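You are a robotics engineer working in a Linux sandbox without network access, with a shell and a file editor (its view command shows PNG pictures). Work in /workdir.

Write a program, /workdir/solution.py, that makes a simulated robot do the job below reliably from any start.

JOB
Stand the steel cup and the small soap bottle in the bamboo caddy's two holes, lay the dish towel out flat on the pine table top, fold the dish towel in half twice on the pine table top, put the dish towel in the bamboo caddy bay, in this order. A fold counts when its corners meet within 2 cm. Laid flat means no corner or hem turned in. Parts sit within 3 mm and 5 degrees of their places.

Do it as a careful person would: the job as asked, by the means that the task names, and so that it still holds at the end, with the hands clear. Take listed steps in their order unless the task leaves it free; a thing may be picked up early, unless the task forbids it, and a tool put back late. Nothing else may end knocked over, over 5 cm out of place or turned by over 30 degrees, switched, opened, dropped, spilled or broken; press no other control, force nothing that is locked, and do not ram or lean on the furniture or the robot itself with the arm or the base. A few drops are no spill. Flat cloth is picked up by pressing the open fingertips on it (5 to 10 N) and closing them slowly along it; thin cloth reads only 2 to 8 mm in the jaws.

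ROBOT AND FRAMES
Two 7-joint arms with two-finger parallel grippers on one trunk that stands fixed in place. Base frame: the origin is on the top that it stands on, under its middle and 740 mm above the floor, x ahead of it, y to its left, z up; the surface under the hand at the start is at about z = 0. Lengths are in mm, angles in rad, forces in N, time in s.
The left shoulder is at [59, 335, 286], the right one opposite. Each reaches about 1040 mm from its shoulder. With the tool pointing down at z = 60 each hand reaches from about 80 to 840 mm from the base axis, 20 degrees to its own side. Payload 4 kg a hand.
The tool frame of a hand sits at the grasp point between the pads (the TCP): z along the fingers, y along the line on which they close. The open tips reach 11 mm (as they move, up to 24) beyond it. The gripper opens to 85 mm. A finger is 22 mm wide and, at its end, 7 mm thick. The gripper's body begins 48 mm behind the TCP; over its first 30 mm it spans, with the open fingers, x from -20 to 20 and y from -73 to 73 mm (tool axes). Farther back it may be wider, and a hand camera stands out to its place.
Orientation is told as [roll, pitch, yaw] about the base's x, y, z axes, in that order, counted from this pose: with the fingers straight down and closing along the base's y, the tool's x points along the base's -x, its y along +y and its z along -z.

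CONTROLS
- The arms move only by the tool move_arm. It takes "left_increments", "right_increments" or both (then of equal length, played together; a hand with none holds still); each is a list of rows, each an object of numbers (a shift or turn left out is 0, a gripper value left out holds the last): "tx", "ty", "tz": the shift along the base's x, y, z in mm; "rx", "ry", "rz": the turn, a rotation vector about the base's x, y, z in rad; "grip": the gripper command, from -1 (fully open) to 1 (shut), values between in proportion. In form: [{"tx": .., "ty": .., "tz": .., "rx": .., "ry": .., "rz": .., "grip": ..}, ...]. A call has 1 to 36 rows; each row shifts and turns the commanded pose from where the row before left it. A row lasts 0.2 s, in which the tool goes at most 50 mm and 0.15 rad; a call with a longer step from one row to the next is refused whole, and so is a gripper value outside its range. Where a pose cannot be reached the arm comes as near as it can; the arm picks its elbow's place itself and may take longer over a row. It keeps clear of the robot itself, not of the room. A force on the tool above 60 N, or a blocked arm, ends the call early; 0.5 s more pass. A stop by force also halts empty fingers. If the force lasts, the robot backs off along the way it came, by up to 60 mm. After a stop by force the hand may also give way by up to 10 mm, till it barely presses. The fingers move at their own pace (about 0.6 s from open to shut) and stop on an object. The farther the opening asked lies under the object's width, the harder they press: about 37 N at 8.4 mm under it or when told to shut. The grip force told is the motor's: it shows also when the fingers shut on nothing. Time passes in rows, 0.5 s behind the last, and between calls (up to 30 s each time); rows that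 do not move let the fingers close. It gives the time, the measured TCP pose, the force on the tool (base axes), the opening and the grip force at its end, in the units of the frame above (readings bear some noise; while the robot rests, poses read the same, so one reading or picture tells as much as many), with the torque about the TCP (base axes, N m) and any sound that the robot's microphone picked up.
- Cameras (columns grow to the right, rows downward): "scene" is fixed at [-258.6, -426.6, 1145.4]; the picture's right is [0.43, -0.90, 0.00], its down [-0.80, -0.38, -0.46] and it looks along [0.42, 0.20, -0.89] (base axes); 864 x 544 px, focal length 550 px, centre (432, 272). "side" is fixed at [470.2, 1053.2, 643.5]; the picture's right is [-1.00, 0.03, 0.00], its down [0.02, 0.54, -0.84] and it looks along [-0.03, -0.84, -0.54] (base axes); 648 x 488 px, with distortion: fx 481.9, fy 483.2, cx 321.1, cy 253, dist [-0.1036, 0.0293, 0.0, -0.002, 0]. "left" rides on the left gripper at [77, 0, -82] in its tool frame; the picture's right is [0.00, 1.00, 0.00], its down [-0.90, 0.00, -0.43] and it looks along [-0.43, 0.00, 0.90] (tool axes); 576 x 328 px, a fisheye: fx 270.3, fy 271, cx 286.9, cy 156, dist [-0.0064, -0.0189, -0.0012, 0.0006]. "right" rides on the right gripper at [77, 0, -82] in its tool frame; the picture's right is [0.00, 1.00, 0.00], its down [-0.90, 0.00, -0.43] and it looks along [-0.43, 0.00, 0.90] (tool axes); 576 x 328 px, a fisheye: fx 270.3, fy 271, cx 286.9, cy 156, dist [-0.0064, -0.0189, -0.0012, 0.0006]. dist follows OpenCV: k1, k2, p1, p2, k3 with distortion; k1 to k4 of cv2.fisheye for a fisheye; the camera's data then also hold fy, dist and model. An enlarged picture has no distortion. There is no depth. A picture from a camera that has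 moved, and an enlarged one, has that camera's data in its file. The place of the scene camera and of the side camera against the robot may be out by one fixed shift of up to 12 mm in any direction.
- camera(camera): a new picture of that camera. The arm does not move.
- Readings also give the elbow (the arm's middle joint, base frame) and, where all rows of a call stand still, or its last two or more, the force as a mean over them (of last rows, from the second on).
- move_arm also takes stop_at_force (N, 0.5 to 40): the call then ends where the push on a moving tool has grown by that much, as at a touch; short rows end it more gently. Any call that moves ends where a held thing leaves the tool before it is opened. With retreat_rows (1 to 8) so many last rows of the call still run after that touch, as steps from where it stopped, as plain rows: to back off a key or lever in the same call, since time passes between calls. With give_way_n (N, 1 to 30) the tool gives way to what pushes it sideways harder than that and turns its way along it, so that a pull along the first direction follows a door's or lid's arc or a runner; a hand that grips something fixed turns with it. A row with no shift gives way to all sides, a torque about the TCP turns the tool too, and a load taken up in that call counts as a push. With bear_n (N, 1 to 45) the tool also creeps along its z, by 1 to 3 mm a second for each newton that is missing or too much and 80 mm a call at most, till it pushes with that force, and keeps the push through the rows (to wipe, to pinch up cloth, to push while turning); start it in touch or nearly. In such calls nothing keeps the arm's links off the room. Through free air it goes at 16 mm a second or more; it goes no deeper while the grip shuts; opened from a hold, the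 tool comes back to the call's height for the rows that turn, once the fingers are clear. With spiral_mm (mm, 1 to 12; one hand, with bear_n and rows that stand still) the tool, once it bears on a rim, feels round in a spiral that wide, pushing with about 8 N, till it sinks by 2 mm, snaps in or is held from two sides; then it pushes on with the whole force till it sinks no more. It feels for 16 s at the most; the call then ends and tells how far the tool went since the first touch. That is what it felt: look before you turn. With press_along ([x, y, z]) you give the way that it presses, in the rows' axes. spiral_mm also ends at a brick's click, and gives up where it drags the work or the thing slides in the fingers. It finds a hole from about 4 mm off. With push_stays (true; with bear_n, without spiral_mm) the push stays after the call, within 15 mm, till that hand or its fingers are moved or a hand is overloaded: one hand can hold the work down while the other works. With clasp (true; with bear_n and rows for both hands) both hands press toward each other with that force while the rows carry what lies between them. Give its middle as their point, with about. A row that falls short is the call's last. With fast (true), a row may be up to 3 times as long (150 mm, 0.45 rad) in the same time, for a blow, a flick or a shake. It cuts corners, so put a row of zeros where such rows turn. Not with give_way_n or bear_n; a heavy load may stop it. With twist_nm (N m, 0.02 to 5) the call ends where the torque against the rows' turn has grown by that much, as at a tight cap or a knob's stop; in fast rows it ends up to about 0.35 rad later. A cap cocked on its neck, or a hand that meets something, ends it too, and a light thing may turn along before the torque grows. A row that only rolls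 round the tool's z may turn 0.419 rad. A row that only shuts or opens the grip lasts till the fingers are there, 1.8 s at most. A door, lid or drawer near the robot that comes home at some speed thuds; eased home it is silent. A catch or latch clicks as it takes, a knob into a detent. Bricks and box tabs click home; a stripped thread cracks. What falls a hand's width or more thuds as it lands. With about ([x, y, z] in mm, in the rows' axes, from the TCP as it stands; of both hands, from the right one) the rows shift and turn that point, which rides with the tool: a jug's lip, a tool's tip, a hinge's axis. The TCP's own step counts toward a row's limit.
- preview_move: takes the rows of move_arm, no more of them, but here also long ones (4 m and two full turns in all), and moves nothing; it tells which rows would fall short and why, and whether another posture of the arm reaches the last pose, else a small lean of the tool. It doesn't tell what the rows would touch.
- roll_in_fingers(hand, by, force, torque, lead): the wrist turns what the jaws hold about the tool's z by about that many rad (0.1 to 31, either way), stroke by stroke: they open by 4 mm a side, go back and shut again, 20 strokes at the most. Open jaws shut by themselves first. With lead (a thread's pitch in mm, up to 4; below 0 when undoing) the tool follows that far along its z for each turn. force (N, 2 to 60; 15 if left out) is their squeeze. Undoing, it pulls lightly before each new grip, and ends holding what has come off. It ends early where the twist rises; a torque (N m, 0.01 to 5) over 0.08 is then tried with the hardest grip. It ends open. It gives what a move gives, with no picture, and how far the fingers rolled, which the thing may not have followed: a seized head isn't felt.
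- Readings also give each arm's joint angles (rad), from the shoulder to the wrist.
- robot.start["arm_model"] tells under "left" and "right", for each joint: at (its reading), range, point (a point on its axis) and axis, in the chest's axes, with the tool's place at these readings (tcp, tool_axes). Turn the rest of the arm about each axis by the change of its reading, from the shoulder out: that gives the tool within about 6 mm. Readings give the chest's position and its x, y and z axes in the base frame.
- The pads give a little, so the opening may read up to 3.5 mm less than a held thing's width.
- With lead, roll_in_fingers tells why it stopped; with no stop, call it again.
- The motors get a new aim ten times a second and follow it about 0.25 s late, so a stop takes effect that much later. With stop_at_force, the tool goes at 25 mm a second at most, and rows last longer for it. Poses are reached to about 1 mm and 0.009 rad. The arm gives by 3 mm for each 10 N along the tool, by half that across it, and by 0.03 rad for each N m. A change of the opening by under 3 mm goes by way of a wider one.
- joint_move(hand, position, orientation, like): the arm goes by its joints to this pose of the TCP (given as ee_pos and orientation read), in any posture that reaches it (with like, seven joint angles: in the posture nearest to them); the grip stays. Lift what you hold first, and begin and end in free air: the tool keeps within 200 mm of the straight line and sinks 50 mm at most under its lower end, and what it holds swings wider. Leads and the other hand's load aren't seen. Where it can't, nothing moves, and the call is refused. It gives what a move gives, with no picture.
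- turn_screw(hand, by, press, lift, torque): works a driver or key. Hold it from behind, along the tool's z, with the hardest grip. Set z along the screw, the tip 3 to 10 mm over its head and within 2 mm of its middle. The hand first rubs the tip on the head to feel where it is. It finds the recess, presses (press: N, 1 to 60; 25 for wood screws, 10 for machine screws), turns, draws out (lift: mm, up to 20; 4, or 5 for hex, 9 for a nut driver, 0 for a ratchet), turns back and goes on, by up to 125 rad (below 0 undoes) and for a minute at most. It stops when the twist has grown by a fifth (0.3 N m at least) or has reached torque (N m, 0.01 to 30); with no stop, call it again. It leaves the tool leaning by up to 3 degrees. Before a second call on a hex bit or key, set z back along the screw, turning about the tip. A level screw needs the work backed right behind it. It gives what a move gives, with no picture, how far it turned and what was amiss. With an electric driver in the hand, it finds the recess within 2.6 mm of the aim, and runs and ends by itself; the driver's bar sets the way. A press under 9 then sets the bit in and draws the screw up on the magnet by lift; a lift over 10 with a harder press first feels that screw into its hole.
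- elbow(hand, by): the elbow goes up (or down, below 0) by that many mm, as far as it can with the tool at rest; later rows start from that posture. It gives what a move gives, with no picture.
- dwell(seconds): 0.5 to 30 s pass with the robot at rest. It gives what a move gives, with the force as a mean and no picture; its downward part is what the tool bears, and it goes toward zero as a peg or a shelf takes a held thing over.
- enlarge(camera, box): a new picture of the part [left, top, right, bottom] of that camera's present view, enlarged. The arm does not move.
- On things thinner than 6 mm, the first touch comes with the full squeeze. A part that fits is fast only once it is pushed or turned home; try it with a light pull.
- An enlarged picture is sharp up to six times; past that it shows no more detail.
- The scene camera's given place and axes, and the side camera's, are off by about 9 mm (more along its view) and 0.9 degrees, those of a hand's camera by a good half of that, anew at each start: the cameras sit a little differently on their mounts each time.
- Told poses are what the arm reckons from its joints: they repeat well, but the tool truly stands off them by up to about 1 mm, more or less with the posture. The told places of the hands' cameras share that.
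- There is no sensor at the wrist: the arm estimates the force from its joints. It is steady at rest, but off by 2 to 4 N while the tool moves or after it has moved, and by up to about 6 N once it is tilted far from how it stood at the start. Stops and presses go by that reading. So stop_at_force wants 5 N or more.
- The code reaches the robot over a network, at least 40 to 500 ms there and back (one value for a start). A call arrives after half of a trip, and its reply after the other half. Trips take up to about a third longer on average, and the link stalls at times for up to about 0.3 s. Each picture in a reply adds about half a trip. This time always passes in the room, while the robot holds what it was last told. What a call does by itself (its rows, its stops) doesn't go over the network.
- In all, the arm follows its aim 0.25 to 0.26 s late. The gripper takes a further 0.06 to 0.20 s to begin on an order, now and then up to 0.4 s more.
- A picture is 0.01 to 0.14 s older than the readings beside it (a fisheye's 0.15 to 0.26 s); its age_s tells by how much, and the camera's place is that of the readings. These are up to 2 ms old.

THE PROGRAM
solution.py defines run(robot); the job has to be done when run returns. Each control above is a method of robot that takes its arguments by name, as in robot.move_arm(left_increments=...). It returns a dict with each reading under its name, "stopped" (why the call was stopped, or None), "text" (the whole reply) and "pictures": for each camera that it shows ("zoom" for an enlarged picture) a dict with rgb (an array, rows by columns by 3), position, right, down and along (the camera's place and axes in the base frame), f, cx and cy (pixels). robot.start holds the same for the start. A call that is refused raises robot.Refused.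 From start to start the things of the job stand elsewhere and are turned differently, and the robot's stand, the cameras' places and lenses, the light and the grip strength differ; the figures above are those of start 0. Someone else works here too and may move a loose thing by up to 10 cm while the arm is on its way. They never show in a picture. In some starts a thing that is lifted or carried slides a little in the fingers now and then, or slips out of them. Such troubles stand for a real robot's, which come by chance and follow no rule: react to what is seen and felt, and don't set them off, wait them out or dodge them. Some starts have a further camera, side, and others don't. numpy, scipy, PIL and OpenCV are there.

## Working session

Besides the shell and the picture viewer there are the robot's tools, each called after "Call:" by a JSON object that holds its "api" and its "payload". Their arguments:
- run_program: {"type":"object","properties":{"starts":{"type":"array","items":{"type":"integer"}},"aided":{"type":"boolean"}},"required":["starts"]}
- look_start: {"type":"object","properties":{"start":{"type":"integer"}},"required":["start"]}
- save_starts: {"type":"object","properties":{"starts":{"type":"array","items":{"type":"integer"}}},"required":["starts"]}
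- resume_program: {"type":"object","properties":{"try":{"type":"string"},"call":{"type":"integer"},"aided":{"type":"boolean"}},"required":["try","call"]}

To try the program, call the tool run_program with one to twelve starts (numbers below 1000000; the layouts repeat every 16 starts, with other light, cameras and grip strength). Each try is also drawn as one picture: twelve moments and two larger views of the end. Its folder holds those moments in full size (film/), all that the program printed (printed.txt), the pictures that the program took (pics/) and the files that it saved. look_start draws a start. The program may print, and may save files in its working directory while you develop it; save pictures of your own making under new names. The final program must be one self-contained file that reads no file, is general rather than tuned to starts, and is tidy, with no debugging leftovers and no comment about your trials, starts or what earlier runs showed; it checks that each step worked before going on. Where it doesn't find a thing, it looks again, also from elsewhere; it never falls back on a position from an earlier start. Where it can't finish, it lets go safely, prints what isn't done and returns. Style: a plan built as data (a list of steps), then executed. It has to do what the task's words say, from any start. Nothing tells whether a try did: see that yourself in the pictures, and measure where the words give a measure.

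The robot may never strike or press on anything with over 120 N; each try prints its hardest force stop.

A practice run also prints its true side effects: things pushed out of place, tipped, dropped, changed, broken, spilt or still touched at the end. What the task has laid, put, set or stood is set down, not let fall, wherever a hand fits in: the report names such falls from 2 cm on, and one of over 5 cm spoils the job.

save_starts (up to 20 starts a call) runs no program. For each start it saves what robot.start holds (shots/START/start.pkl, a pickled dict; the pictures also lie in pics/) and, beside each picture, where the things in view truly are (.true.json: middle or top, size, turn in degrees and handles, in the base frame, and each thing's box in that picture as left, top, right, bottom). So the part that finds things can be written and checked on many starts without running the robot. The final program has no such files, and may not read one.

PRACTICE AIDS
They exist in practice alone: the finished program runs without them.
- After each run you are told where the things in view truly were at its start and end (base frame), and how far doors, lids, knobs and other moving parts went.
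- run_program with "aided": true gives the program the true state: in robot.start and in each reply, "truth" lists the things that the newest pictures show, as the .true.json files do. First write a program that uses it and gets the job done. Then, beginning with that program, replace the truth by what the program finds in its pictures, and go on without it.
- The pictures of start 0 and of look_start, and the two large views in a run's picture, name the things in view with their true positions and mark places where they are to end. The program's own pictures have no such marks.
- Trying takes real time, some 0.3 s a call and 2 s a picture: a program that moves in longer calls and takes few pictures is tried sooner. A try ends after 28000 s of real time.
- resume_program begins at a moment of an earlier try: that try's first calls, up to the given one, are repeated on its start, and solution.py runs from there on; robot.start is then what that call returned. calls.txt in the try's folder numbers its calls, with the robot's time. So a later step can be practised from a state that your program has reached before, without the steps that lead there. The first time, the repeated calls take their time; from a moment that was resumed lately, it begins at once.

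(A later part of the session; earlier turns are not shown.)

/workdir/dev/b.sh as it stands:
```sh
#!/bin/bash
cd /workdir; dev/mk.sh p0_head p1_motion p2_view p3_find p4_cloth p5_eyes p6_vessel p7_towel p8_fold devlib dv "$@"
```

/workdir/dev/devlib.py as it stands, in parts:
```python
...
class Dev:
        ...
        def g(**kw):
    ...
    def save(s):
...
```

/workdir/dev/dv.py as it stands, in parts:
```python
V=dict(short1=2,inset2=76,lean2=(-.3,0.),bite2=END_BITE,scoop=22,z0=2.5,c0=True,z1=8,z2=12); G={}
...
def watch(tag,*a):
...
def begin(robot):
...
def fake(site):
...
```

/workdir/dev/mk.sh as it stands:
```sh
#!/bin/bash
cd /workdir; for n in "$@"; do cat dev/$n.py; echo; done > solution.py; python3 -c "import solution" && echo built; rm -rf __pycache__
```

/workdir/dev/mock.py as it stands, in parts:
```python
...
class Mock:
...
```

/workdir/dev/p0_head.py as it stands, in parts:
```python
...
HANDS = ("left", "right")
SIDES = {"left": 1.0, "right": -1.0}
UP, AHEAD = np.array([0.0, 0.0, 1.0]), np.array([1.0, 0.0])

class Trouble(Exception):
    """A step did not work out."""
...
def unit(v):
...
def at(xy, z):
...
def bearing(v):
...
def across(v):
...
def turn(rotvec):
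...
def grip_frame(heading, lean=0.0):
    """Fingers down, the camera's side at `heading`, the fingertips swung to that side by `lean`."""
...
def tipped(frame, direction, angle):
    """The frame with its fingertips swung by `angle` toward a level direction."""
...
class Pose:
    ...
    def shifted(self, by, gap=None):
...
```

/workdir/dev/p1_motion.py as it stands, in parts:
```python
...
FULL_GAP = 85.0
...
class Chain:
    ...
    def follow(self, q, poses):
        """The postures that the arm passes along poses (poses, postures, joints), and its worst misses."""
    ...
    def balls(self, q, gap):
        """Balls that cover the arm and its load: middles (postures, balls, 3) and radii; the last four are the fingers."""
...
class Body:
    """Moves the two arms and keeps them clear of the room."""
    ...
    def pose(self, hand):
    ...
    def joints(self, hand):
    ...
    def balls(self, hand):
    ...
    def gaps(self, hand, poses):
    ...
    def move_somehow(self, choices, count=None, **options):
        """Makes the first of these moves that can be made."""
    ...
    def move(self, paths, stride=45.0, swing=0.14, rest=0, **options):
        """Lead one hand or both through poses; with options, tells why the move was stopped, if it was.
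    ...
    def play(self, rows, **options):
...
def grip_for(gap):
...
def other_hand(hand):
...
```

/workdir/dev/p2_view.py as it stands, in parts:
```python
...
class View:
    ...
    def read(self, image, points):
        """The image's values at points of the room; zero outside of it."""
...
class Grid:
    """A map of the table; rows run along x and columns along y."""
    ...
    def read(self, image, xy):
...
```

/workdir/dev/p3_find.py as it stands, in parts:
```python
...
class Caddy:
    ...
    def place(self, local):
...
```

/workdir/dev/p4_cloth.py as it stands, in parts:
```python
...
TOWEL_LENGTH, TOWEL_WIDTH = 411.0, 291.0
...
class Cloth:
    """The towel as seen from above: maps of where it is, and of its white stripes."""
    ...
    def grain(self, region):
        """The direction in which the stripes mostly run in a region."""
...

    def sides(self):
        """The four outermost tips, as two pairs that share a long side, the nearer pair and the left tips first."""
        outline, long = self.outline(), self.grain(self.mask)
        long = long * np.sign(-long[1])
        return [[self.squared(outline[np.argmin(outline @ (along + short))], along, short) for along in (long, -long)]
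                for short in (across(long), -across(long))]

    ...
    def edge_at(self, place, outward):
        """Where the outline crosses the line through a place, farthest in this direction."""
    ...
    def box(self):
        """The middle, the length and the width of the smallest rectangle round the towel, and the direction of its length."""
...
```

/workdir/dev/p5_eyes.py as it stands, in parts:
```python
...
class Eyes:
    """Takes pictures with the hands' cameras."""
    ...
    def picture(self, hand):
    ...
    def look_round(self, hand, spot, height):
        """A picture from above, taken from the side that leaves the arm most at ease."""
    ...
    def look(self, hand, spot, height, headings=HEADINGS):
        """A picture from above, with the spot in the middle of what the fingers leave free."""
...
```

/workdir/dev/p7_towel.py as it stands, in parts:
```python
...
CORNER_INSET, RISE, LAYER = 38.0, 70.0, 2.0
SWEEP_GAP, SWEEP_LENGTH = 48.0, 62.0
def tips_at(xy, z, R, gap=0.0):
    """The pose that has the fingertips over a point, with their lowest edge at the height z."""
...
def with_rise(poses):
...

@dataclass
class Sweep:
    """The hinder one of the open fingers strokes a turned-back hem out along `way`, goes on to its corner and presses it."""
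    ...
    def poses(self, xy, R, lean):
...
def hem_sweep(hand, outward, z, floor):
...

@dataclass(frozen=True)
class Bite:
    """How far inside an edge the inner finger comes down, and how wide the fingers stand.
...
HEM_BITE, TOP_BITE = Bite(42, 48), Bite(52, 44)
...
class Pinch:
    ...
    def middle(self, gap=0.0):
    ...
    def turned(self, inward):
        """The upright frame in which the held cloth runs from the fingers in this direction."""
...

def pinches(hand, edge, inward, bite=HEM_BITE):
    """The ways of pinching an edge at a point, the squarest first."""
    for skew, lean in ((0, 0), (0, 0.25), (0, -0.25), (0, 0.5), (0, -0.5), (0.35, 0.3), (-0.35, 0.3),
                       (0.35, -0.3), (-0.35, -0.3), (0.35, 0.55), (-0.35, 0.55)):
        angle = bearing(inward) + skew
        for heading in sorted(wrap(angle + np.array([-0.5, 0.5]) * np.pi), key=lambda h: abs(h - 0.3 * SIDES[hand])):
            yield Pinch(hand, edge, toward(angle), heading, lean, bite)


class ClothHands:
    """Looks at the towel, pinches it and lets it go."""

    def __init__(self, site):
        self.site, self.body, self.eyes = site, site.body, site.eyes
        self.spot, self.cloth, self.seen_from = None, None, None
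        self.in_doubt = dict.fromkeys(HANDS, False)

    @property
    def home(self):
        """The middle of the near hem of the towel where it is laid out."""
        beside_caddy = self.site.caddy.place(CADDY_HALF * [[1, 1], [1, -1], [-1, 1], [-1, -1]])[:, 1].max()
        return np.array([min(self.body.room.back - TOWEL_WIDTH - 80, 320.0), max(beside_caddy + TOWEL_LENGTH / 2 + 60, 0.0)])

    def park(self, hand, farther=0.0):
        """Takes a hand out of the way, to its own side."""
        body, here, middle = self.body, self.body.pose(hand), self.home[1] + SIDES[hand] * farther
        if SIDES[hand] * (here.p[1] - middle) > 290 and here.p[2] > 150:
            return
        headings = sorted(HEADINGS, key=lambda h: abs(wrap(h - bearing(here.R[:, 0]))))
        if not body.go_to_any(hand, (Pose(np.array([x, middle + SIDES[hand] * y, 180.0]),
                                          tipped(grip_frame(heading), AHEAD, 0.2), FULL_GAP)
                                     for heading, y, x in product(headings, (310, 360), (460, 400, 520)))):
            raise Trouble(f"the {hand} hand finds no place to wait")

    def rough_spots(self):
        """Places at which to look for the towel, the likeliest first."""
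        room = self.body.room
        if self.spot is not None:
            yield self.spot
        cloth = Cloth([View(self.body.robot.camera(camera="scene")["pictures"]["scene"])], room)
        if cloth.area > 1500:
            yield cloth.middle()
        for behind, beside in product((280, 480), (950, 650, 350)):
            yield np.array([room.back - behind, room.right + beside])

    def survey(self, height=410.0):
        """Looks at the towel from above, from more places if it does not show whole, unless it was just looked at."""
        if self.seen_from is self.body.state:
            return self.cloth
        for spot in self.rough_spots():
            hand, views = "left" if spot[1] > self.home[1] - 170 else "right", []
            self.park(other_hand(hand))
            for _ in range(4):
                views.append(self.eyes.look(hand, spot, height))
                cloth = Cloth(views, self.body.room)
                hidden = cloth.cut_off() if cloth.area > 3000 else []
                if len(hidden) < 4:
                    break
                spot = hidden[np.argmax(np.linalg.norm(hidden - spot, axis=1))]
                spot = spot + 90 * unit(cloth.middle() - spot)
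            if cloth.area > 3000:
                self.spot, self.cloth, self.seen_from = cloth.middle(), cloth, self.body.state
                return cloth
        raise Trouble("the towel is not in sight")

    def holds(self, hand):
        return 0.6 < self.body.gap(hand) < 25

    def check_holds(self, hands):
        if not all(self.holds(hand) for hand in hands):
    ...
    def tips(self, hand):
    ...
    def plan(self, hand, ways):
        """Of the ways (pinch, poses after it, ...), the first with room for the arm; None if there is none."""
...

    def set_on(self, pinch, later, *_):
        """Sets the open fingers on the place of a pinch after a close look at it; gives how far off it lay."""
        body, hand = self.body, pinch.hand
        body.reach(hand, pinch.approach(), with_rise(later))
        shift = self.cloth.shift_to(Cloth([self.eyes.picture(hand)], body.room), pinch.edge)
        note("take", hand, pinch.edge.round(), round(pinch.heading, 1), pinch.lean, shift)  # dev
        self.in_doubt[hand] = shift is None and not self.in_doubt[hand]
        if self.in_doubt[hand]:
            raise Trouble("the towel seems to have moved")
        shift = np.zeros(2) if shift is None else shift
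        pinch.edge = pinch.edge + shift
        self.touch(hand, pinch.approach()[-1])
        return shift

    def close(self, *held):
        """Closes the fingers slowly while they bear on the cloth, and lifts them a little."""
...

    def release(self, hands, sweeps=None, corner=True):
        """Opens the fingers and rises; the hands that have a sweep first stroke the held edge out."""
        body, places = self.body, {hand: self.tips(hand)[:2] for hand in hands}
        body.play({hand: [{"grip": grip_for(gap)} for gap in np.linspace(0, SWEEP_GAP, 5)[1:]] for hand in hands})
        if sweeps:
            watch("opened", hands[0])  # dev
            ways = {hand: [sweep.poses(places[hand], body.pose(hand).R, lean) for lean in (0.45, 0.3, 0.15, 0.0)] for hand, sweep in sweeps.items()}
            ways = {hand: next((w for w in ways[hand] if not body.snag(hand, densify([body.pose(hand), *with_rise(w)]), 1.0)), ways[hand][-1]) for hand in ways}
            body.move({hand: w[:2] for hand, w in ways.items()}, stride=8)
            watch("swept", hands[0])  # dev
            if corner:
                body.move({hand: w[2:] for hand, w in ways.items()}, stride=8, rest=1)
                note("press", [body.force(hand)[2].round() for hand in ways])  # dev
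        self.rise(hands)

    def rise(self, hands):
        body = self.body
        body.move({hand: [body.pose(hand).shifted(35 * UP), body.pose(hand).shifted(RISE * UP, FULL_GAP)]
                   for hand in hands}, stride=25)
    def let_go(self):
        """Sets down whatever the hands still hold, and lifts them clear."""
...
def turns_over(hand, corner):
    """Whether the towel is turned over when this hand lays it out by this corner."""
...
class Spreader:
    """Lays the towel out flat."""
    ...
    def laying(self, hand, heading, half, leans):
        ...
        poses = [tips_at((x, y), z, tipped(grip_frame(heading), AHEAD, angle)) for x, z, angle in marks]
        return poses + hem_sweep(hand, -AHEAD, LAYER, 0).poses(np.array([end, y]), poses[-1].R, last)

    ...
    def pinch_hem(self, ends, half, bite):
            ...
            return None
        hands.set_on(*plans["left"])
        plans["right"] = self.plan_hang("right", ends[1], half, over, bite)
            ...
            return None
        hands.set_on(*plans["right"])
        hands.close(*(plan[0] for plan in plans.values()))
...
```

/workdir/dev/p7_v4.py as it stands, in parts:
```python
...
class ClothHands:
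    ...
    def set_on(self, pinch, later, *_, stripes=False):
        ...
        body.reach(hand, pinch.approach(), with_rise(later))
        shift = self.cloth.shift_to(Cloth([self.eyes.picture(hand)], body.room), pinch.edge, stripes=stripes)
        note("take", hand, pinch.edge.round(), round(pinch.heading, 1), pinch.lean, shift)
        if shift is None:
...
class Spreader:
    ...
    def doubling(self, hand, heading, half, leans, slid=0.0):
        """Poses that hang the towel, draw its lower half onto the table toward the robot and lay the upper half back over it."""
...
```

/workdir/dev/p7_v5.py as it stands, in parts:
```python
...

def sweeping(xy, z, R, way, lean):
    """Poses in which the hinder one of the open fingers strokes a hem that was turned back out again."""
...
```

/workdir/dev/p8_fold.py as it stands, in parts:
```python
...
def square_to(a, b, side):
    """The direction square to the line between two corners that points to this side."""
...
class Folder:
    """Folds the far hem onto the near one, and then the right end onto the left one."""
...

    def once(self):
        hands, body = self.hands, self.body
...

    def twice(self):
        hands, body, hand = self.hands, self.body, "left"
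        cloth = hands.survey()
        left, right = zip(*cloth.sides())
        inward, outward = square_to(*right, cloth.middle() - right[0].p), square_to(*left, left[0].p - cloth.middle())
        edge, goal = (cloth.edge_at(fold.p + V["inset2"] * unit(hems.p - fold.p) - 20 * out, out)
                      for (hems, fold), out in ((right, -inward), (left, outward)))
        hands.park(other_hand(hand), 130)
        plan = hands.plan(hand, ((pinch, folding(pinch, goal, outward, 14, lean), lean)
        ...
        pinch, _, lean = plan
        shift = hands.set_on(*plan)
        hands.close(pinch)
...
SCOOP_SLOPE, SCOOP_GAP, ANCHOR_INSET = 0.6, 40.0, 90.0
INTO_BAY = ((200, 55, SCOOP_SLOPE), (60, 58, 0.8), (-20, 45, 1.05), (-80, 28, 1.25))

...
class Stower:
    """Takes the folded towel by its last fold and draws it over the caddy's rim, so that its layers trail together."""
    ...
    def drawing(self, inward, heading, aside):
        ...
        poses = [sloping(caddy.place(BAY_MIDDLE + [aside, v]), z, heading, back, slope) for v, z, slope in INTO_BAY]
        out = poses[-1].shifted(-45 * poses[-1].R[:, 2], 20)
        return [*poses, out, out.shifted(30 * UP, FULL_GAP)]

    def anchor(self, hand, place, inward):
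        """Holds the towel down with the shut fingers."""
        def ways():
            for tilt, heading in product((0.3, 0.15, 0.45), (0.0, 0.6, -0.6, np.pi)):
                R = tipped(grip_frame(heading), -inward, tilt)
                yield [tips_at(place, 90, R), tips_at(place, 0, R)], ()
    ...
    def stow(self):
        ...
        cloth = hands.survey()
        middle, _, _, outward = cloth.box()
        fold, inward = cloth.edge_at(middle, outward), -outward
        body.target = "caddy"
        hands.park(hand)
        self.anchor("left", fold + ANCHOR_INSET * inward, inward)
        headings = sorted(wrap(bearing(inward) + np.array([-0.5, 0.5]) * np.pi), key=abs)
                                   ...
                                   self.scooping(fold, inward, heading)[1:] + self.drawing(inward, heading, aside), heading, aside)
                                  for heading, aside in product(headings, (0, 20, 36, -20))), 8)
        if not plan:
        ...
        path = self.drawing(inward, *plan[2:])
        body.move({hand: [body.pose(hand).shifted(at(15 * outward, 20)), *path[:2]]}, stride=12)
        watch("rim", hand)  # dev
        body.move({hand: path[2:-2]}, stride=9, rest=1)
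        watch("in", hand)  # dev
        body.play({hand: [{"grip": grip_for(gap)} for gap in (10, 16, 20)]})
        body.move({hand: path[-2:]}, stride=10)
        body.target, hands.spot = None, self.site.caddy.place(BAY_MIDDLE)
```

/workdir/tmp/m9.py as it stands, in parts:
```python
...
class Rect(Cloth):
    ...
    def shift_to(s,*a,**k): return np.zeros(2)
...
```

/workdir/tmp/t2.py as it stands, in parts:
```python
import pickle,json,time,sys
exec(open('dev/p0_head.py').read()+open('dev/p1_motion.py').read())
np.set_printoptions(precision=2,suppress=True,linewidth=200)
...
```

```bash
cd /workdir && grep -h "^==" runs/039_start161/notes.txt runs/039_start168/notes.txt runs/039_start163/notes.txt | cut -c1-140; sed -n 1,4p runs/039_start161/calls.txt; cat tmp/m9.py | head -40; cat dev/mock.py | head -60
```

```text
== spread #3 @7 12 417 399 6|515 321 1|626 209 2|508 268 6 o 0.24 top 62 P 125 132 ALL 282 A0.24 box[308. 137.]
== spread #5 @24 50 374 210 1|541 257 1|609 -15 19|508 -78 1 o 0.5 top 44 P 173 120 ALL 337 A0.50 box[393. 188.]
== spread #8 @44 97 374 211 1|553 262 1|605 6 4|506 -77 2 o 0.53 top 39 P 186 129 ALL 342 A0.53 box[396. 199.]
== spread #11 @68 155 458 162 1|520 209 1|568 -195 2|370 -173 1 o 0.67 top 28 P 78 199 ALL 410 A0.69 box[418. 218.]
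== spread #16 @98 223 619 204 1|326 207 10|326 -206 7|619 -200 1 o 1.0 top 16 P 293 293 ALL 504 A1.02 box[419. 300.] flaw1.9
== spread #21 @129 288 310 185 7|605 199 1|618 -217 1|331 -222 18 o 1.0 top 18 P 295 288 ALL 506 A1.02 box[417. 299.] flaw0.5
== fold1 #29 @154 336 322 170 3|325 162 19|326 -244 11|325 -244 10 o 0.51 top 19 P 18 1 ALL 414 A0.51 box[419. 148.]
== fold2 #35 @173 370 322 167 1|319 161 3|323 166 6|310 156 1 o 0.28 top 25 P 7 17 ALL 17 A0.27 box[214. 158.]
== spread #3 @6 12 319 374 3|437 335 2|588 300 2|407 240 2 o 0.26 top 66 P 124 191 ALL 279 A0.26 box[267. 180.]
== spread #5 @23 55 274 227 1|438 311 1|630 94 4|477 -129 3 o 0.73 top 34 P 184 270 ALL 442 A0.75 box[427. 251.]
== spread #9 @53 130 345 228 2|617 226 1|625 -181 6|342 -181 1 o 0.94 top 19 P 272 283 ALL 496 A0.95 box[417. 282.] flaw2.5
== spread #14 @85 206 623 238 6|328 249 7|309 -167 2|603 -174 13 o 1.0 top 13 P 295 294 ALL 512 A1.03 box[419. 301.] flaw0.5
== fold1 #22 @111 262 371 244 3|348 249 7|316 -165 2|348 -167 3 o 0.54 top 20 P 24 32 ALL 416 A0.57 box[436. 167.]
== fold2 #28 @132 305 372 240 3|348 245 5|327 230 8|361 235 8 o 0.29 top 21 P 25 34 ALL 46 A0.30 box[211. 177.]
== stow #34 @165 391 424 -262 43|397 -262 42|378 -260 18|418 -263 30 o 0.26 top 43 P 27 42 ALL 52 A0.28 box[202. 199.]
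== spread #3 @7 14 301 362 6|411 359 1|559 358 4|456 241 1 o 0.23 top 63 P 110 156 ALL 258 A0.22 box[275. 153.]
== spread #6 @27 53 228 232 1|413 355 1|661 134 1|478 -85 4 o 0.87 top 36 P 222 285 ALL 445 A0.88 box[412. 283.] flaw5.1
== spread #11 @62 121 349 227 1|616 227 1|622 -180 9|334 -176 10 o 0.97 top 19 P 267 288 ALL 492 A0.99 box[420. 296.] flaw3.4
== spread #16 @96 190 619 246 2|328 264 13|298 -151 2|588 -163 10 o 1.0 top 13 P 292 290 ALL 511 A1.03 box[420. 301.] flaw0.7
== fold1 #24 @121 238 362 240 20|353 255 5|272 -153 2|349 -163 4 o 0.45 top 20 P 23 78 ALL 418 A0.45 box[430. 140.]
== fold2 #30 @141 273 369 238 3|354 252 3|331 227 6|409 227 11 o 0.24 top 33 P 21 78 ALL 78 A0.24 box[217. 140.]
== stow #36 @173 346 395 -264 38|375 -265 46|352 -295 8|434 -269 18 o 0.23 top 52 P 22 87 ALL 87 A0.24 box[211. 155.]
1 0.1 s enlarge
2 0.9 s enlarge
3 1.7 s camera
4 7.1 s joint_move
exec(open('/workdir/dev/mock.py').read())
def note(*a): pass
def watch(*a): pass
class Rect(Cloth):
    def __init__(s,room,lo,hi):
        s.grid=g=Grid((60,room.right),(room.back+12,room.right+1260),1.5); s.mask=((g.xy>lo)&(g.xy<hi)).all(-1); s.cover=s.mask.astype(np.float32); s.area=s.mask.sum()*2.25; s.share=s.area/411/291
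        s.white=s.cover*(np.abs((g.xy[...,0]-lo[0]-34+29.5)%59-29.5)<7).astype(np.float32); s.seen=np.ones_like(s.cover)
    def shift_to(s,*a,**k): return np.zeros(2)
_C=Cloth
for i in map(int,sys.argv[1:]):
    m=Mock(i); d,b,site=begin(m); fake(site); t=ClothHands(site); H=t.home; Cloth=lambda *a:None; site.inspect_caddy=lambda:site.eyes.look_round('right',site.caddy.place((-110,0)),280); Eyes.picture=lambda s,h:None
    def at_(lo,hi):
        def sv():
            t.cloth=Rect(b.room,H+lo,H+hi); sp=t.cloth.middle(); t.park('right'); t.eyes.look('left',sp,410); return t.cloth
        t.survey=sv
    print('layout',i,H,end=' ')
    for name,f,lo,hi in (('near',lambda:Spreader(t).lay(t.survey().sides()[0],HEM_BITE),[0,-205],[291,205]),('flip',lambda:Spreader(t).lay(t.survey().sides()[1],HEM_BITE),[0,-205],[291,205]),('once',Folder(t).once,[0,-205],[291,205]),('twice',Folder(t).twice,[0,-205],[148,205]),('stow',Stower(t).stow,[0,0],[148,205])):
        at_(lo,hi); t0=m.t; s0=m.swings
        try: r=f(); print(name,r,round(m.t-t0),m.swings-s0,end=' | ',flush=True)
        except Trouble as e: print(name,'TROUBLE',e,end=' | '); t.let_go()
    print()
import sys; sys.path.insert(0,'/workdir/dev')
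from data import *
exec(open('/workdir/solution.py').read())
class Mock:
    class Refused(Exception): pass
    def __init__(s,i):
        s.start,s.th=start(i); s.start=dict(s.start,truth=list(s.th.values())); s.s={k:v for k,v in s.start.items() if k not in('pictures',)}; s.t=0; s.swings=0
        s.ch={h:Chain(s.start['arm_model'][h],np.array(s.start['chest position'])) for h in HANDS}
        for h in HANDS: s.put(h,np.array([s.s[h+'_joint angles']]))
    def put(s,h,q):
        _,_,p,R=s.ch[h].forward(q); s.s[h+'_joint angles']=q[0].tolist(); s.s[h+'_ee_pos']=p[0].tolist(); s.s[h+'_orientation']=Rotation.from_matrix(R[0]@np.diag([-1.,1,-1])).as_euler('xyz').tolist()
    def out(s,stopped=None): s.s['stopped']=stopped; s.s['time_s']=round(s.t,1); return dict(s.s)
    def move_arm(s,**kw):
        st=None
        for h in HANDS:
            rows=kw.get(h+'_increments') or []; assert len(rows)<=36; q=np.array([s.s[h+'_joint angles']]); _,_,p,R=s.ch[h].forward(q); p,R=p[0],R[0]
            for r in rows:
                d=np.array([r.get(k,0) for k in('tx','ty','tz','rx','ry','rz')]); assert np.linalg.norm(d[:3])<=50*(3 if kw.get('fast') else 1) and np.linalg.norm(d[3:])<=.15*(3 if kw.get('fast') else 1),d
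                p=p+d[:3]; R=turn(d[3:])@R; q,_=s.ch[h].solve(q,Pose(p,R),3)
                if 'grip' in r: s.s[h+'_finger_gap']=max((1-r['grip'])/2*85,2.0)
                if kw.get('stop_at_force') and p[2]+tip_reach(s.s[h+'_finger_gap'])*R[2,2]-8*abs(R[2,0])-(s.s[h+'_finger_gap']/2+5)*abs(R[2,1])<0: st='force'; break
            s.put(h,q)
        s.t+=0.2*max(len(kw.get(h+'_increments') or []) for h in HANDS)+0.8
        return s.out(st)
    def joint_move(s,hand,position,orientation,like): s.put(hand,np.array([like])); s.t+=4; s.swings+=1; return s.out()
    def enlarge(s,**kw): return dict(pictures={'zoom':dict(rgb=np.zeros((4,4,3),np.uint8),f=1,cx=0,cy=0,position=[0,0,0],right=[1,0,0],down=[0,1,0],along=[0,0,1])})
    camera=enlarge
def why(b,hand,path,later=()):
    ch=b.chains[hand]; q=ch.postures(path[0])
    if not len(q): print('  no posture'); return
    m=b.rate(hand,q,path,later); k=np.argmax(m); poses=densify([*path,*later]); tr,miss=ch.follow(q[k:k+1],poses); tr=tr[:,0]; g=b.gaps(hand,poses)
    mid,r=ch.balls(tr,g); room=b.room.clearance(mid,r,b.target); i=np.argmin(room); P_,_,tc_,_=ch.forward(tr); os_=(SIDES[hand]*P_[:,3,1]-np.minimum(SIDES[hand]*tc_[:,1]-120,190)).min()
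    per=[b.room.clearance(np.concatenate([mid[i:i+1,[j]*5]],1),r[[j]*5],b.target)[0] if j<len(r)-4 else 99 for j in range(len(r))]
    sl=ch.slack(tr); j=np.argmin(sl); jj=np.argmin(np.minimum(tr[j]-ch.low,ch.high-tr[j])-JOINT_MARGINS)
    print(f'  {hand} merit {m[k]:.0f} miss {miss[0]:.1f} room {room[i]:.0f} at {poses[i].p.round()} ball {np.argmin(per)} {mid[i,np.argmin(per)].round()} slack {600*sl[j]:.0f} j{jj+1} at {poses[j].p.round()} own {os_:.0f} mast {ball_gap(mid,r,MAST_BALLS[:,:3],MAST_BALLS[:,3]).min()-10:.0f} other {ball_gap(mid,r,*b.balls(other_hand(hand)))[:len(densify(path))].min()-10:.0f} q0 {q[k].round(1)}')
_choose=Body.choose
def choose(s,hand,plans,enough=20.):
    plans=list(plans); p=_choose(s,hand,plans,enough)
    if p is None:
        ms=[s.best_posture(hand,*pl[:2])[0] for pl in plans]; print()
        for k in np.argsort(ms)[::-1][:2]: why(s,hand,*plans[k][:2])
    return p
Body.choose=choose
```

```bash
cd /workdir && cp dev/p7_towel.py dev/p7_v6.py && cp dev/p8_fold.py dev/p8_v2.py && python3 - <<'E'
import re
p='dev/p7_towel.py'; s=open(p).read()
a=s.index('@dataclass\nclass Sweep:'); b=s.index('@dataclass(frozen=True)\nclass Bite')
s=s[:a]+'''def sweeping(xy, way, z, R, lean):
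    """Poses in which the hinder one of the open fingers strokes a turned-back hem out along `way`."""
    return [tips_at(xy, z, R, SWEEP_GAP), tips_at(xy + way, z, tipped(R, way, lean), SWEEP_GAP)]


'''+s[b:]
a=s.index('    def release(self'); b=s.index('    def rise(self')
s=s[:a]+'''    def open(self, hands, gap):
        self.body.play({hand: [{"grip": grip_for(step)} for step in np.linspace(0, gap, 5)[1:]] for hand in hands})

    def release(self, hands, sweepers=(), way=None, z=LAYER):
        """Opens the fingers and rises; the hands among `sweepers` first stroke the held edge out."""
        body, places = self.body, {hand: self.tips(hand)[:2] for hand in hands}
        self.open(hands, SWEEP_GAP)
        if sweepers:
            watch("opened", hands[0])  # dev
            body.move_somehow([{hand: [with_rise(sweeping(places[hand], way, z, body.pose(hand).R, lean))
                                       for lean in (0.45, 0.3, 0.15, 0.0)] for hand in sweepers}], 2, stride=8)
        self.rise(hands)

    def draw_out(self, hands, gap):
        """Opens the fingers a little and draws them off the cloth along their length."""
        self.open(hands, gap)
        self.body.move({hand: drawn_out(self.body.pose(hand), gap) for hand in hands}, stride=10)

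'''+s[b:]
s=s.replace('''def sweeping(''','''def drawn_out(pose, gap):
    out = pose.shifted(-45 * pose.R[:, 2], gap)
    return [out, out.shifted(35 * UP, FULL_GAP)]


def sweeping(''',1)
s=s.replace('return poses + hem_sweep(hand, -AHEAD, LAYER, 0).poses(np.array([end, y]), poses[-1].R, last)','return poses + sweeping(np.array([end, y]), -SWEEP_LENGTH * AHEAD, LAYER, poses[-1].R, last)')
s=re.sub(r'        hands.release\(HANDS, \{hand: hem_sweep.*\n','        hands.release(HANDS, [hand for hand, corner in zip(HANDS, ends) if turns_over(hand, corner)], -SWEEP_LENGTH * AHEAD)\n',s)
s=s.replace('''        shift = self.cloth.shift_to(Cloth([self.eyes.picture(hand)], body.room), pinch.edge)
''','''        shift = self.cloth.shift_to(Cloth([self.eyes.picture(hand)], body.room), pinch.edge, stripes=stripes)
''').replace('def set_on(self, pinch, later, *_):','def set_on(self, pinch, later, stripes=False):')
s=s.replace('hands.set_on(*plans["left"])','hands.set_on(*plans["left"][:2])').replace('hands.set_on(*plans["right"])','hands.set_on(*plans["right"][:2])')
s=s.replace('''def pinches(hand, edge, inward, bite=HEM_BITE):''','''def pinches(hand, edge, inward, bite):''')
open(p,'w').write(s)

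p='dev/p8_fold.py'; s=open(p).read()
a=s.index('    def once(self):'); b=s.index('    def twice(self):')
s=s[:a]+'''    def doubling(self, pinch, lean):
        """Poses that lift a pinched line till the halves hang from it, and draw them out together toward the robot."""
        line, R = pinch.middle(), pinch.turned(pinch.inward)
        end = np.array([self.hands.home[0] + V["end1"], line[1]])
        marks = ((line, 30, 0), (line, 155, 0), (end + [170, 0], 165, 0.5), (end + [135, 0], 130, 0.7),
                 (end + [30, 0], 32, 1), (end, 8, 1))
        return [tips_at(xy, z, tipped(R, AHEAD, share * lean)) for xy, z, share in marks]

    def once(self):
        hands, body = self.hands, self.body
        near, far = hands.survey().sides()
        inward, bite = square_to(*near, AHEAD), Bite(V["gap1"] / 2, V["gap1"])

        def ways(hand, a, b):
            line = (a.p + b.p) / 2 + V["inset1"] * across(inward) * -SIDES[hand]
            for pinch, lean in product(pinches(hand, line, inward, bite), V["lean1"]):
                path = self.doubling(pinch, lean)
                yield pinch, path + drawn_out(path[-1], 24)[:1], lean

        hands.park("left")
        plans = {}
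        for hand, a, b in zip(HANDS, near, far):
            plans[hand] = hands.plan(hand, ways(hand, a, b))
            if not plans[hand]:
                raise Trouble("the towel's middle is out of reach")
            hands.set_on(*plans[hand][:2], stripes=True)
        hands.close(*(plan[0] for plan in plans.values()))
        watch("grip1", "left")  # dev
        body.move({hand: self.doubling(pinch, lean)[:3] for hand, (pinch, _, lean) in plans.items()}, stride=18, rest=2)
        watch("hang1", "left")  # dev
        hands.check_holds(HANDS)
        body.move({hand: self.doubling(pinch, lean)[3:] for hand, (pinch, _, lean) in plans.items()}, stride=14, rest=1)
        watch("land1", "left")  # dev
        hands.draw_out(HANDS, 24)
        hands.spot = hands.home + [V["end1"] + 50, 0]

'''+s[b:]
s=s.replace('shift = hands.set_on(*plan)','shift = hands.set_on(*plan[:2])')
s=re.sub(r'        hands.release\(\[hand\], \{hand: Sweep.*\n','        hands.release([hand], [hand], (V["bite2"].depth + 18) * outward, V["z2"])\n',s)
s=s.replace('''        left, right = zip(*cloth.sides())
''','''        left, right = zip(*cloth.sides()[::-1])
''')
open(p,'w').write(s)
p='dev/dv.py'; s=open(p).read()
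s=re.sub(r'^V=.*?; G=\{\}','V=dict(end1=100,gap1=56,inset1=45,lean1=(.6,.3),inset2=74,lean2=(0.,-.3),bite2=Bite(50,58,3,1),scoop=20,z2=11); G={}',s,flags=re.M)
open(p,'w').write(s)
E
cat > dev/e31.py <<'E'
def run(robot):
    d,b,site=begin(robot); fake(site); t=ClothHands(site); S,F,W=Spreader(t),Folder(t),Stower(t); ch=G['ch']
    try:
        watch('flat',t.survey()); F.once(); watch('fold1',t.survey())
    except Trouble as e: print('TROUBLE',repr(e))
    finally: d.save(); print(open('notes.txt').read())
E
dev/b.sh e31; sed -i "s/for name,f,lo,hi in (('near'.*/for name,f,lo,hi in (('once',Folder(t).once,[0,-205],[291,205]),('twice',Folder(t).twice,[80,-205],[228,205])):/" tmp/m9.py; time python3 tmp/m9.py 0 4 7 9 12
```

```text
built
layout 0 [320.   23.5] once None 58 6 | twice None 32 0 | 
layout 4 [317.  123.5] once None 65 7 | twice None 33 1 | 
layout 7 [267.   23.5] once None 55 6 | twice None 72 11 | 
layout 9 [317.   0.] once None 67 9 | twice None 32 0 | 
layout 12 [320.  123.5] once None 66 8 | twice None 39 2 | 
real	0m16.231s
user	0m14.702s
sys	0m0.812s
```

```bash
cd /workdir && python3 - <<'E'
p='dev/p8_fold.py'; s=open(p).read()
s=s.replace('INTO_BAY = ((200, 55, SCOOP_SLOPE), (60, 58, 0.8), (-20, 45, 1.05), (-80, 28, 1.25))','INTO_BAY = ((170, 52, SCOOP_SLOPE), (70, 55, 0.7), (0, 45, 0.9), (-52, 28, 1.12))')
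s=s.replace('''        out = poses[-1].shifted(-45 * poses[-1].R[:, 2], 20)
        return [*poses, out, out.shifted(30 * UP, FULL_GAP)]
''','''        return poses + drawn_out(poses[-1], 20)
''')
s=s.replace('''            for tilt, heading in product((0.3, 0.15, 0.45), (0.0, 0.6, -0.6, np.pi)):
                R = tipped(grip_frame(heading), -inward, tilt)''','''            for tilt, heading in product((0.3, 0.15, 0.45), (0.0, -0.6, -1.2, 0.6)):
                R = tipped(grip_frame(heading), -across(inward), tilt)''')
s=s.replace('''        middle, _, _, outward = cloth.box()
        fold, inward = cloth.edge_at(middle, outward), -outward
''','''        middle, _, _, along = cloth.box()
        inward = across(along)
        fold = cloth.edge_at(middle - V["aside"] * along, -inward)
''')
s=s.replace('self.anchor("left", fold + ANCHOR_INSET * inward, inward)','self.anchor("left", fold + V["anchor"] * inward - 10 * along, inward)')
s=s.replace('for heading, aside in product(headings, (0, 20, 36, -20))), 8)','for heading, aside in product(headings, (-V["aside"],))), 8)')
s=s.replace('''        body.move({hand: [body.pose(hand).shifted(at(15 * outward, 20)), *path[:2]]}, stride=12)
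''','''        body.move({hand: [body.pose(hand).shifted(at(-15 * inward, 20)), path[0]]}, stride=12, swing=0.07)
        watch("turned", hand)  # dev
        body.move({hand: path[1:2]}, stride=12)
''')
s=s.replace('''        body.play({hand: [{"grip": grip_for(gap)} for gap in (10, 16, 20)]})
        body.move({hand: path[-2:]}, stride=10)
''','''        hands.draw_out([hand], 20)
''')
open(p,'w').write(s)
p='dev/dv.py'; s=open(p).read()
s=s.replace('scoop=20,','scoop=20,aside=20,anchor=85,')
open(p,'w').write(s)
E
dev/b.sh e31; sed -i "s/for name,f,lo,hi in (('once'.*/for name,f,lo,hi in (('stow',Stower(t).stow,[80,0],[232,210]),):/" tmp/m9.py; time python3 tmp/m9.py 0 1 4 7 9 12 14
```

```text
built
layout 0 [320.   23.5] 
  right merit -182 miss 2.6 room 21 at [ 424. -427.  128.] ball 7 [ 424. -562.  406.] slack -182 j6 at [ 424. -195.   70.] own 42 mast -71 other 48 q0 [ 2.2  1.3  1.3  1.8 -0.6  0.5  0.6]
  right merit -183 miss 2.6 room 21 at [ 424. -427.  128.] ball 7 [ 424. -562.  406.] slack -183 j6 at [ 424. -195.   70.] own 42 mast -71 other 48 q0 [ 2.2  1.3  1.3  1.8 -0.6  0.5 -2.6]
stow TROUBLE the towel's fold is out of reach | 
layout 1 [320.   0.] 
  right merit -291 miss 2.2 room 21 at [ 424. -527.  128.] ball 7 [ 424. -662.  406.] slack -291 j6 at [ 424. -295.   70.] own 38 mast -68 other 48 q0 [ 2.2  1.3  1.3  1.9 -0.6  0.4  0.6]
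  right merit -291 miss 2.2 room 21 at [ 424. -527.  128.] ball 7 [ 424. -662.  406.] slack -291 j6 at [ 424. -295.   70.] own 38 mast -68 other 48 q0 [ 2.2  1.3  1.3  1.9 -0.6  0.4 -2.5]
stow TROUBLE the towel's fold is out of reach | 
layout 4 [317.  123.5] 
  right merit -80 miss 2.2 room -14 at [365. 249. 104.] ball 7 [110. 249. 278.] slack -77 j6 at [ 374. -128.   72.] own -44 mast -80 other 48 q0 [ 2.   1.4  1.3  1.4 -0.5  0.8  0.4]
  right merit -80 miss 2.2 room -14 at [365. 249. 104.] ball 7 [110. 249. 278.] slack -77 j6 at [ 374. -128.   72.] own -44 mast -80 other 48 q0 [ 2.   1.4  1.3  1.4 -0.5  0.8 -2.8]
stow TROUBLE the towel's fold is out of reach | 
layout 7 [267.   23.5] 
  right merit -393 miss 10.9 room 21 at [ 324. -427.  128.] ball 7 [ 324. -562.  406.] slack -335 j6 at [ 333. -109.   61.] own 37 mast -68 other 48 q0 [ 2.3  1.5  1.5  1.8 -0.8  0.7 -2.5]
  right merit -393 miss 10.9 room 21 at [ 324. -427.  128.] ball 7 [ 324. -562.  406.] slack -335 j6 at [ 333. -109.   61.] own 37 mast -68 other 48 q0 [ 2.3  1.5  1.5  1.8 -0.8  0.7  0.6]
stow TROUBLE the towel's fold is out of reach | 
layout 9 [317.   0.] 
  right merit -351 miss 7.6 room 21 at [ 374. -577.  128.] ball 7 [ 374. -712.  406.] slack -351 j6 at [ 384. -217.   60.] own 26 mast -63 other 48 q0 [ 2.2  1.4  1.4  1.9 -0.8  0.5 -2.4]
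  right merit -351 miss 7.6 room 21 at [ 374. -577.  128.] ball 7 [ 374. -712.  406.] slack -351 j6 at [ 384. -217.   60.] own 26 mast -63 other 48 q0 [ 2.2  1.4  1.4  1.9 -0.8  0.5  0.8]
stow TROUBLE the towel's fold is out of reach | 
layout 12 [320.  123.5] 
  right merit -79 miss 2.8 room -3 at [368. 249. 104.] ball 7 [113. 249. 278.] slack -24 j6 at [ 424. -194.   75.] own -39 mast -79 other 48 q0 [-1.1 -1.4 -1.8  1.4 -0.5  0.8 -2.8]
  right merit -79 miss 2.8 room -4 at [368. 249. 104.] ball 7 [113. 249. 278.] slack -24 j6 at [ 424. -194.   75.] own -39 mast -79 other 48 q0 [-1.1 -1.4 -1.8  1.4 -0.5  0.8  0.4]
stow TROUBLE the towel's fold is out of reach | 
layout 14 [320.   73.5] 
  right merit -75 miss 3.3 room 21 at [ 424. -377.  128.] ball 7 [ 424. -512.  406.] slack -71 j6 at [ 424. -211.   73.] own 1 mast -75 other 48 q0 [ 2.1  1.4  1.4  1.6 -0.6  0.6  0.5]
  right merit -75 miss 3.3 room 21 at [ 424. -377.  128.] ball 7 [ 424. -512.  406.] slack -71 j6 at [ 424. -211.   73.] own 1 mast -75 other 48 q0 [ 2.1  1.4  1.4  1.6 -0.6  0.6 -2.6]
stow TROUBLE the towel's fold is out of reach | 
real	0m10.096s
user	0m9.137s
sys	0m0.462s
```

```bash
cd /workdir && python3 - <<'E'
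p='dev/p8_fold.py'; s=open(p).read()
a=s.index('    def doubling('); b=s.index('    def twice(self):')
s=s[:a]+'''    @property
    def crease(self):
        """The middle of the line at which the first fold is held when it is laid down."""
        return np.array([min(self.body.room.back - 70, 650.0) - TOWEL_LENGTH / 2, self.hands.home[1] - 20])

    def doubling(self, pinch, middle, spin, lean):
        """Poses that lift a pinched line till the halves hang from it, turn it and draw them out together to the right."""
        hang, arm = self.crease + 170 * LEFT, at(pinch.middle() - middle, 0)
        marks = [(middle, 30, 0, 0), (middle, 155, 0, 0)]
        marks += [(middle + share * (hang - middle), 165, share, share / 2) for share in (0.25, 0.5, 0.75, 1)]
        marks += [(self.crease + y * LEFT, z, 1, share) for y, z, share in ((135, 130, 0.7), (30, 32, 1), (0, 8, 1))]
        return [tips_at(xy + (turn(spun * spin * UP) @ arm)[:2], z,
                        tipped(grip_frame(pinch.heading + spun * spin), LEFT, leant * lean)) for xy, z, spun, leant in marks]

    def once(self):
        hands, body = self.hands, self.body
        near, far = hands.survey().sides()
        ends = [(a.p + b.p) / 2 for a, b in zip(near, far)]
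        middle, along = np.mean(ends, axis=0), unit(ends[1] - ends[0])
        bite = Bite(V["gap1"] / 2, V["gap1"])

        def ways(hand, end):
            for pinch, lean in product(pinches(hand, end + V["inset1"] * unit(middle - end), across(along), bite), V["lean1"]):
                path = self.doubling(pinch, middle, -bearing(along), lean)
                yield pinch, path + drawn_out(path[-1], 24)[:1], lean

        hands.park("left")
        plans = {}
        for hand, end in zip(HANDS, ends):
            plans[hand] = hands.plan(hand, ways(hand, end))
            if not plans[hand]:
                raise Trouble("the towel's middle is out of reach")
            hands.set_on(*plans[hand][:2], stripes=True)
        hands.close(*(plan[0] for plan in plans.values()))
        watch("grip1", "left")  # dev
        paths = {hand: self.doubling(pinch, middle, -bearing(along), lean) for hand, (pinch, _, lean) in plans.items()}
        body.move({hand: path[:-3] for hand, path in paths.items()}, stride=18, rest=2)
        watch("hang1", "left")  # dev
        hands.check_holds(HANDS)
        body.move({hand: path[-3:] for hand, path in paths.items()}, stride=14, rest=1)
        watch("land1", "left")  # dev
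        hands.draw_out(HANDS, 24)
        hands.spot = self.crease + 50 * LEFT

'''+s[b:]
a=s.index('    def twice(self):'); b=s.index('        hands.park(other_hand(hand), 130)')
s=s[:a]+'''    def twice(self):
        hands, body, hand = self.hands, self.body, "left"
        cloth = hands.survey()
        near, far = zip(*cloth.sides(AHEAD))
        inward, outward = square_to(*near, AHEAD), square_to(*far, AHEAD)
        edge, goal = (cloth.edge_at(fold.p + V["inset2"] * unit(hems.p - fold.p) - 20 * out, out)
                      for (fold, hems), out in ((near, -inward), (far, outward)))
'''+s[b:]
s=s.replace('hands.park(other_hand(hand), 130)','hands.park(other_hand(hand))')
s=s.replace('''        inward = across(along)
        fold = cloth.edge_at(middle - V["aside"] * along, -inward)
''','''        along = along * np.sign(along @ AHEAD)
        inward = across(along)
        fold = cloth.edge_at(middle + V["aside"] * along, -inward)
''')
s=s.replace('fold + V["anchor"] * inward - 10 * along','fold + V["anchor"] * inward')
s=s.replace('''product((0.3, 0.15, 0.45), (0.0, -0.6, -1.2, 0.6)):
                R = tipped(grip_frame(heading), -across(inward), tilt)''','''product((0.3, 0.15, 0.45), (0.0, 0.6, -0.6, np.pi)):
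                R = tipped(grip_frame(heading), -inward, tilt)''')
s=s.replace('(-V["aside"],)','(V["aside"],)')
s=s.replace('''path[0]]}, stride=12, swing=0.07)
        watch("turned", hand)  # dev
        body.move({hand: path[1:2]}, stride=12)
''','''*path[:2]]}, stride=12)
''')
open(p,'w').write(s)
p='dev/p0_head.py'; s=open(p).read()
s=s.replace('UP, AHEAD = np.array([0.0, 0.0, 1.0]), np.array([1.0, 0.0])','UP, AHEAD, LEFT = np.array([0.0, 0.0, 1.0]), np.array([1.0, 0.0]), np.array([0.0, 1.0])')
open(p,'w').write(s)
p='dev/p4_cloth.py'; s=open(p).read()
s=s.replace('''    def sides(self):
        """The four outermost tips, as two pairs that share a long side, the nearer pair and the left tips first."""
        outline, long = self.outline(), self.grain(self.mask)
        long = long * np.sign(-long[1])
''','''    def sides(self, way=-LEFT):
        """The four outermost tips, as two pairs that share a long side and run this way, the pair on its right first."""
        outline, long = self.outline(), self.grain(self.mask)
        long = long * np.copysign(1, long @ way)
''')
open(p,'w').write(s)
E
dev/b.sh e31; cat > tmp/m9.py <<'E'
exec(open('/workdir/dev/mock.py').read())
def note(*a): pass
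def watch(*a): pass
class Rect(Cloth):
    def __init__(s,room,lo,hi,ax):
        s.grid=g=Grid((60,room.right),(room.back+12,room.right+1260),1.5); s.mask=((g.xy>lo)&(g.xy<hi)).all(-1); s.cover=s.mask.astype(np.float32); s.area=s.mask.sum()*2.25; s.share=s.area/411/291
        s.white=s.cover*(np.abs((g.xy[...,ax]-lo[ax]-34+29.5)%59-29.5)<7).astype(np.float32); s.seen=np.ones_like(s.cover)
    def shift_to(s,*a,**k): return np.zeros(2)
_C=Cloth
for i in map(int,sys.argv[1:]):
    m=Mock(i); d,b,site=begin(m); fake(site); t=ClothHands(site); H=t.home; Cloth=lambda *a:None; site.inspect_caddy=lambda:site.eyes.look_round('right',site.caddy.place((-110,0)),280); Eyes.picture=lambda s,h:None
    def at_(lo,hi,ax):
        def sv():
            t.cloth=Rect(b.room,lo,hi,ax); sp=t.cloth.middle(); t.park('right'); t.eyes.look('left',sp,410); return t.cloth
        t.survey=sv
    F=Folder(t); C=F.crease; print('layout',i,H,C,end=' ')
    for name,f,lo,hi,ax in (('once',F.once,H+[0,-205],H+[291,205],0),('twice',F.twice,C+[-205,-20],C+[205,128],1),('stow',Stower(t).stow,C+[0,-20],C+[210,130],1)):
        at_(lo,hi,ax); t0=m.t; s0=m.swings
        try: r=f(); print(name,r,round(m.t-t0),m.swings-s0,end=' | ',flush=True)
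        except Trouble as e: print(name,'TROUBLE',e,end=' | '); t.let_go()
    print()
E
time python3 tmp/m9.py 0 1 4 7 9 12 14
```

```text
built
layout 0 [320.   23.5] [444.5   3.5] once None 60 6 | twice None 36 1 | stow None 62 5 | 
layout 1 [320.   0.] [444.5 -20. ] once TROUBLE the arms would meet | Traceback (most recent call last):
  File "/workdir/tmp/m9.py", line 19, in <module>
    try: r=f(); print(name,r,round(m.t-t0),m.swings-s0,end=' | ',flush=True)
           ~^^
  File "<string>", line 1857, in once
  File "<string>", line 1566, in draw_out
  File "<string>", line 460, in move
Trouble: the arms would meet

During handling of the above exception, another exception occurred:

Traceback (most recent call last):
  File "/workdir/tmp/m9.py", line 20, in <module>
    except Trouble as e: print(name,'TROUBLE',e,end=' | '); t.let_go()
                                                            ~~~~~~~~^^
  File "<string>", line 1590, in let_go
  File "<string>", line 449, in move_somehow
Trouble: the arms have no room to go on

real	0m6.186s
user	0m4.859s
sys	0m0.204s
```

```bash
cd /workdir && cat >> dev/mock.py <<'E'
_obj=Body.objection
def objection(s,poses):
    r=_obj(s,poses)
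    if r=='the arms would meet':
        B={h:s.balls(h) for h in HANDS}
        for h,way in poses.items(): B[h]=s.chains[h].balls(s.chains[h].follow(s.joints(h),way)[0][:,0],s.gaps(h,way))
        L,R=np.broadcast_arrays(B['left'][0],B['right'][0]); D=np.linalg.norm(L[:,:,None]-R[:,None],axis=-1)-B['left'][1][:,None]-B['right'][1]; k,i,j=np.unravel_index(D.argmin(),D.shape)
        print('\n  meet',k,'of',len(D),i,j,L[k,i].round(),R[k,j].round(),D.min().round(),D[0].min().round())
    return r
Body.objection=objection
E
sed -i 's/except Trouble as e: print(name,.TROUBLE.,e,end=. | .); t.let_go()/except Trouble as e: print(name,"TROUBLE",e); break/' tmp/m9.py; time python3 tmp/m9.py 1 4 7 9 12 14
```

```text
layout 1 [320.   0.] [444.5 -20. ] 
  meet 9 of 10 7 1 [ 286. -234.  359.] [ 243. -275.  451.] 4.0 36.0
once TROUBLE the arms would meet

layout 4 [317.  123.5] [412.5 103.5] 
  right merit -415 miss 11.3 room 51 at [572.  90.  31.] ball 8 [571.  51.  87.] slack 1 j6 at [463.  -7. 115.] own 357 mast 215 other 80 q0 [ 0.2  1.3 -1.5  1.3  1.3  1.8  0. ]
  right merit -417 miss 11.3 room 50 at [463. -36. 180.] ball 0 [ 214. -340.  353.] slack 13 j4 at [572. 266. 190.] own 432 mast 215 other 110 q0 [-0.   1.3 -1.6  1.6  1.3  1.6  0. ]
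once TROUBLE the towel's middle is out of reach

layout 7 [267.   23.5] [362.5   3.5] 
  left merit -12 miss 0.8 room -12 at [412. 182.  54.] ball 3 [233. 139. 618.] slack 106 j4 at [228. 194. 190.] own -10 mast -12 other 302 q0 [ 1.2  0.7  1.   1.9 -0.4  1.   1.4]
  left merit -13 miss 0.4 room -13 at [412. 182.  54.] ball 3 [234. 141. 619.] slack 106 j4 at [228. 194. 190.] own -11 mast -2 other 307 q0 [ 1.1  0.8  0.9  1.7 -0.4  1.1  1.1]
once TROUBLE the towel's middle is out of reach

layout 9 [317.   0.] [412.5 -20. ] once None 64 7 | twice None 42 3 | stow None 61 4 | 
layout 12 [320.  123.5] [444.5 103.5] 
  right merit -1611 miss 35.2 room -14 at [604.  90.  32.] ball 2 [ 302. -157.  128.] slack -836 j4 at [604.  64.  70.] own 175 mast 203 other 106 q0 [0.8 0.9 0.2 1.1 0.  1.4 0.5]
  right merit -1613 miss 35.3 room -14 at [604.  90.  31.] ball 2 [ 302. -157.  127.] slack -836 j4 at [604.  64.  68.] own 126 mast 187 other 54 q0 [1.  1.  0.3 1.  0.1 1.5 0.7]
once TROUBLE the towel's middle is out of reach

layout 14 [320.   73.5] [444.5  53.5] once TROUBLE the right hand would fall short

real	0m26.934s
user	0m23.451s
sys	0m0.445s
```

```bash
cd /workdir && python3 - <<'E'
p='dev/p8_fold.py'; s=open(p).read()
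s=s.replace('self.doubling(pinch, middle, -bearing(along), lean)','self.doubling(pinch, middle, spin, lean)')
s=s.replace('''        bite = Bite(V["gap1"] / 2, V["gap1"])
''','''        bite, spin = Bite(V["gap1"] / 2, V["gap1"]), -bearing(along) - np.pi * V["cw"]
''')
s=s.replace('self.hands.home[1] - 20])','self.hands.home[1] - 50])')
open(p,'w').write(s)
p='dev/dv.py'; s=open(p).read()
s=s.replace('lean1=(.6,.3),','lean1=(.4,.2,0.),cw=1,')
open(p,'w').write(s)
E
dev/b.sh e31; time python3 tmp/m9.py 0 1 4 7 9 12 14 | cut -c1-200
```

```text
built
layout 0 [320.   23.5] [444.5 -26.5] 
  meet 30 of 31 3 7 [301. 145. 577.] [285.  77. 493.] -3.0 109.0
once TROUBLE the arms would meet

layout 1 [320.   0.] [444.5 -50. ] once None 54 3 | twice None 31 0 | stow None 51 2 | 
layout 4 [317.  123.5] [412.5  73.5] once None 66 7 | twice None 47 5 | stow None 85 11 | 
layout 7 [267.   23.5] [362.5 -26.5] once None 59 6 | twice None 52 6 | stow None 60 5 | 
layout 9 [317.   0.] [412.5 -50. ] 
  meet 32 of 33 2 7 [229. 162. 524.] [254.  86. 498.] -25.0 72.0
once TROUBLE the arms would meet

layout 12 [320.  123.5] [444.5  73.5] once None 66 7 | twice None 44 4 | stow None 70 7 | 
layout 14 [320.   73.5] [444.5  23.5] 
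  meet 30 of 31 2 7 [256. 196. 524.] [286. 127. 493.] -27.0 141.0
once TROUBLE the arms would meet

real	0m23.221s
user	0m21.594s
sys	0m0.818s
```

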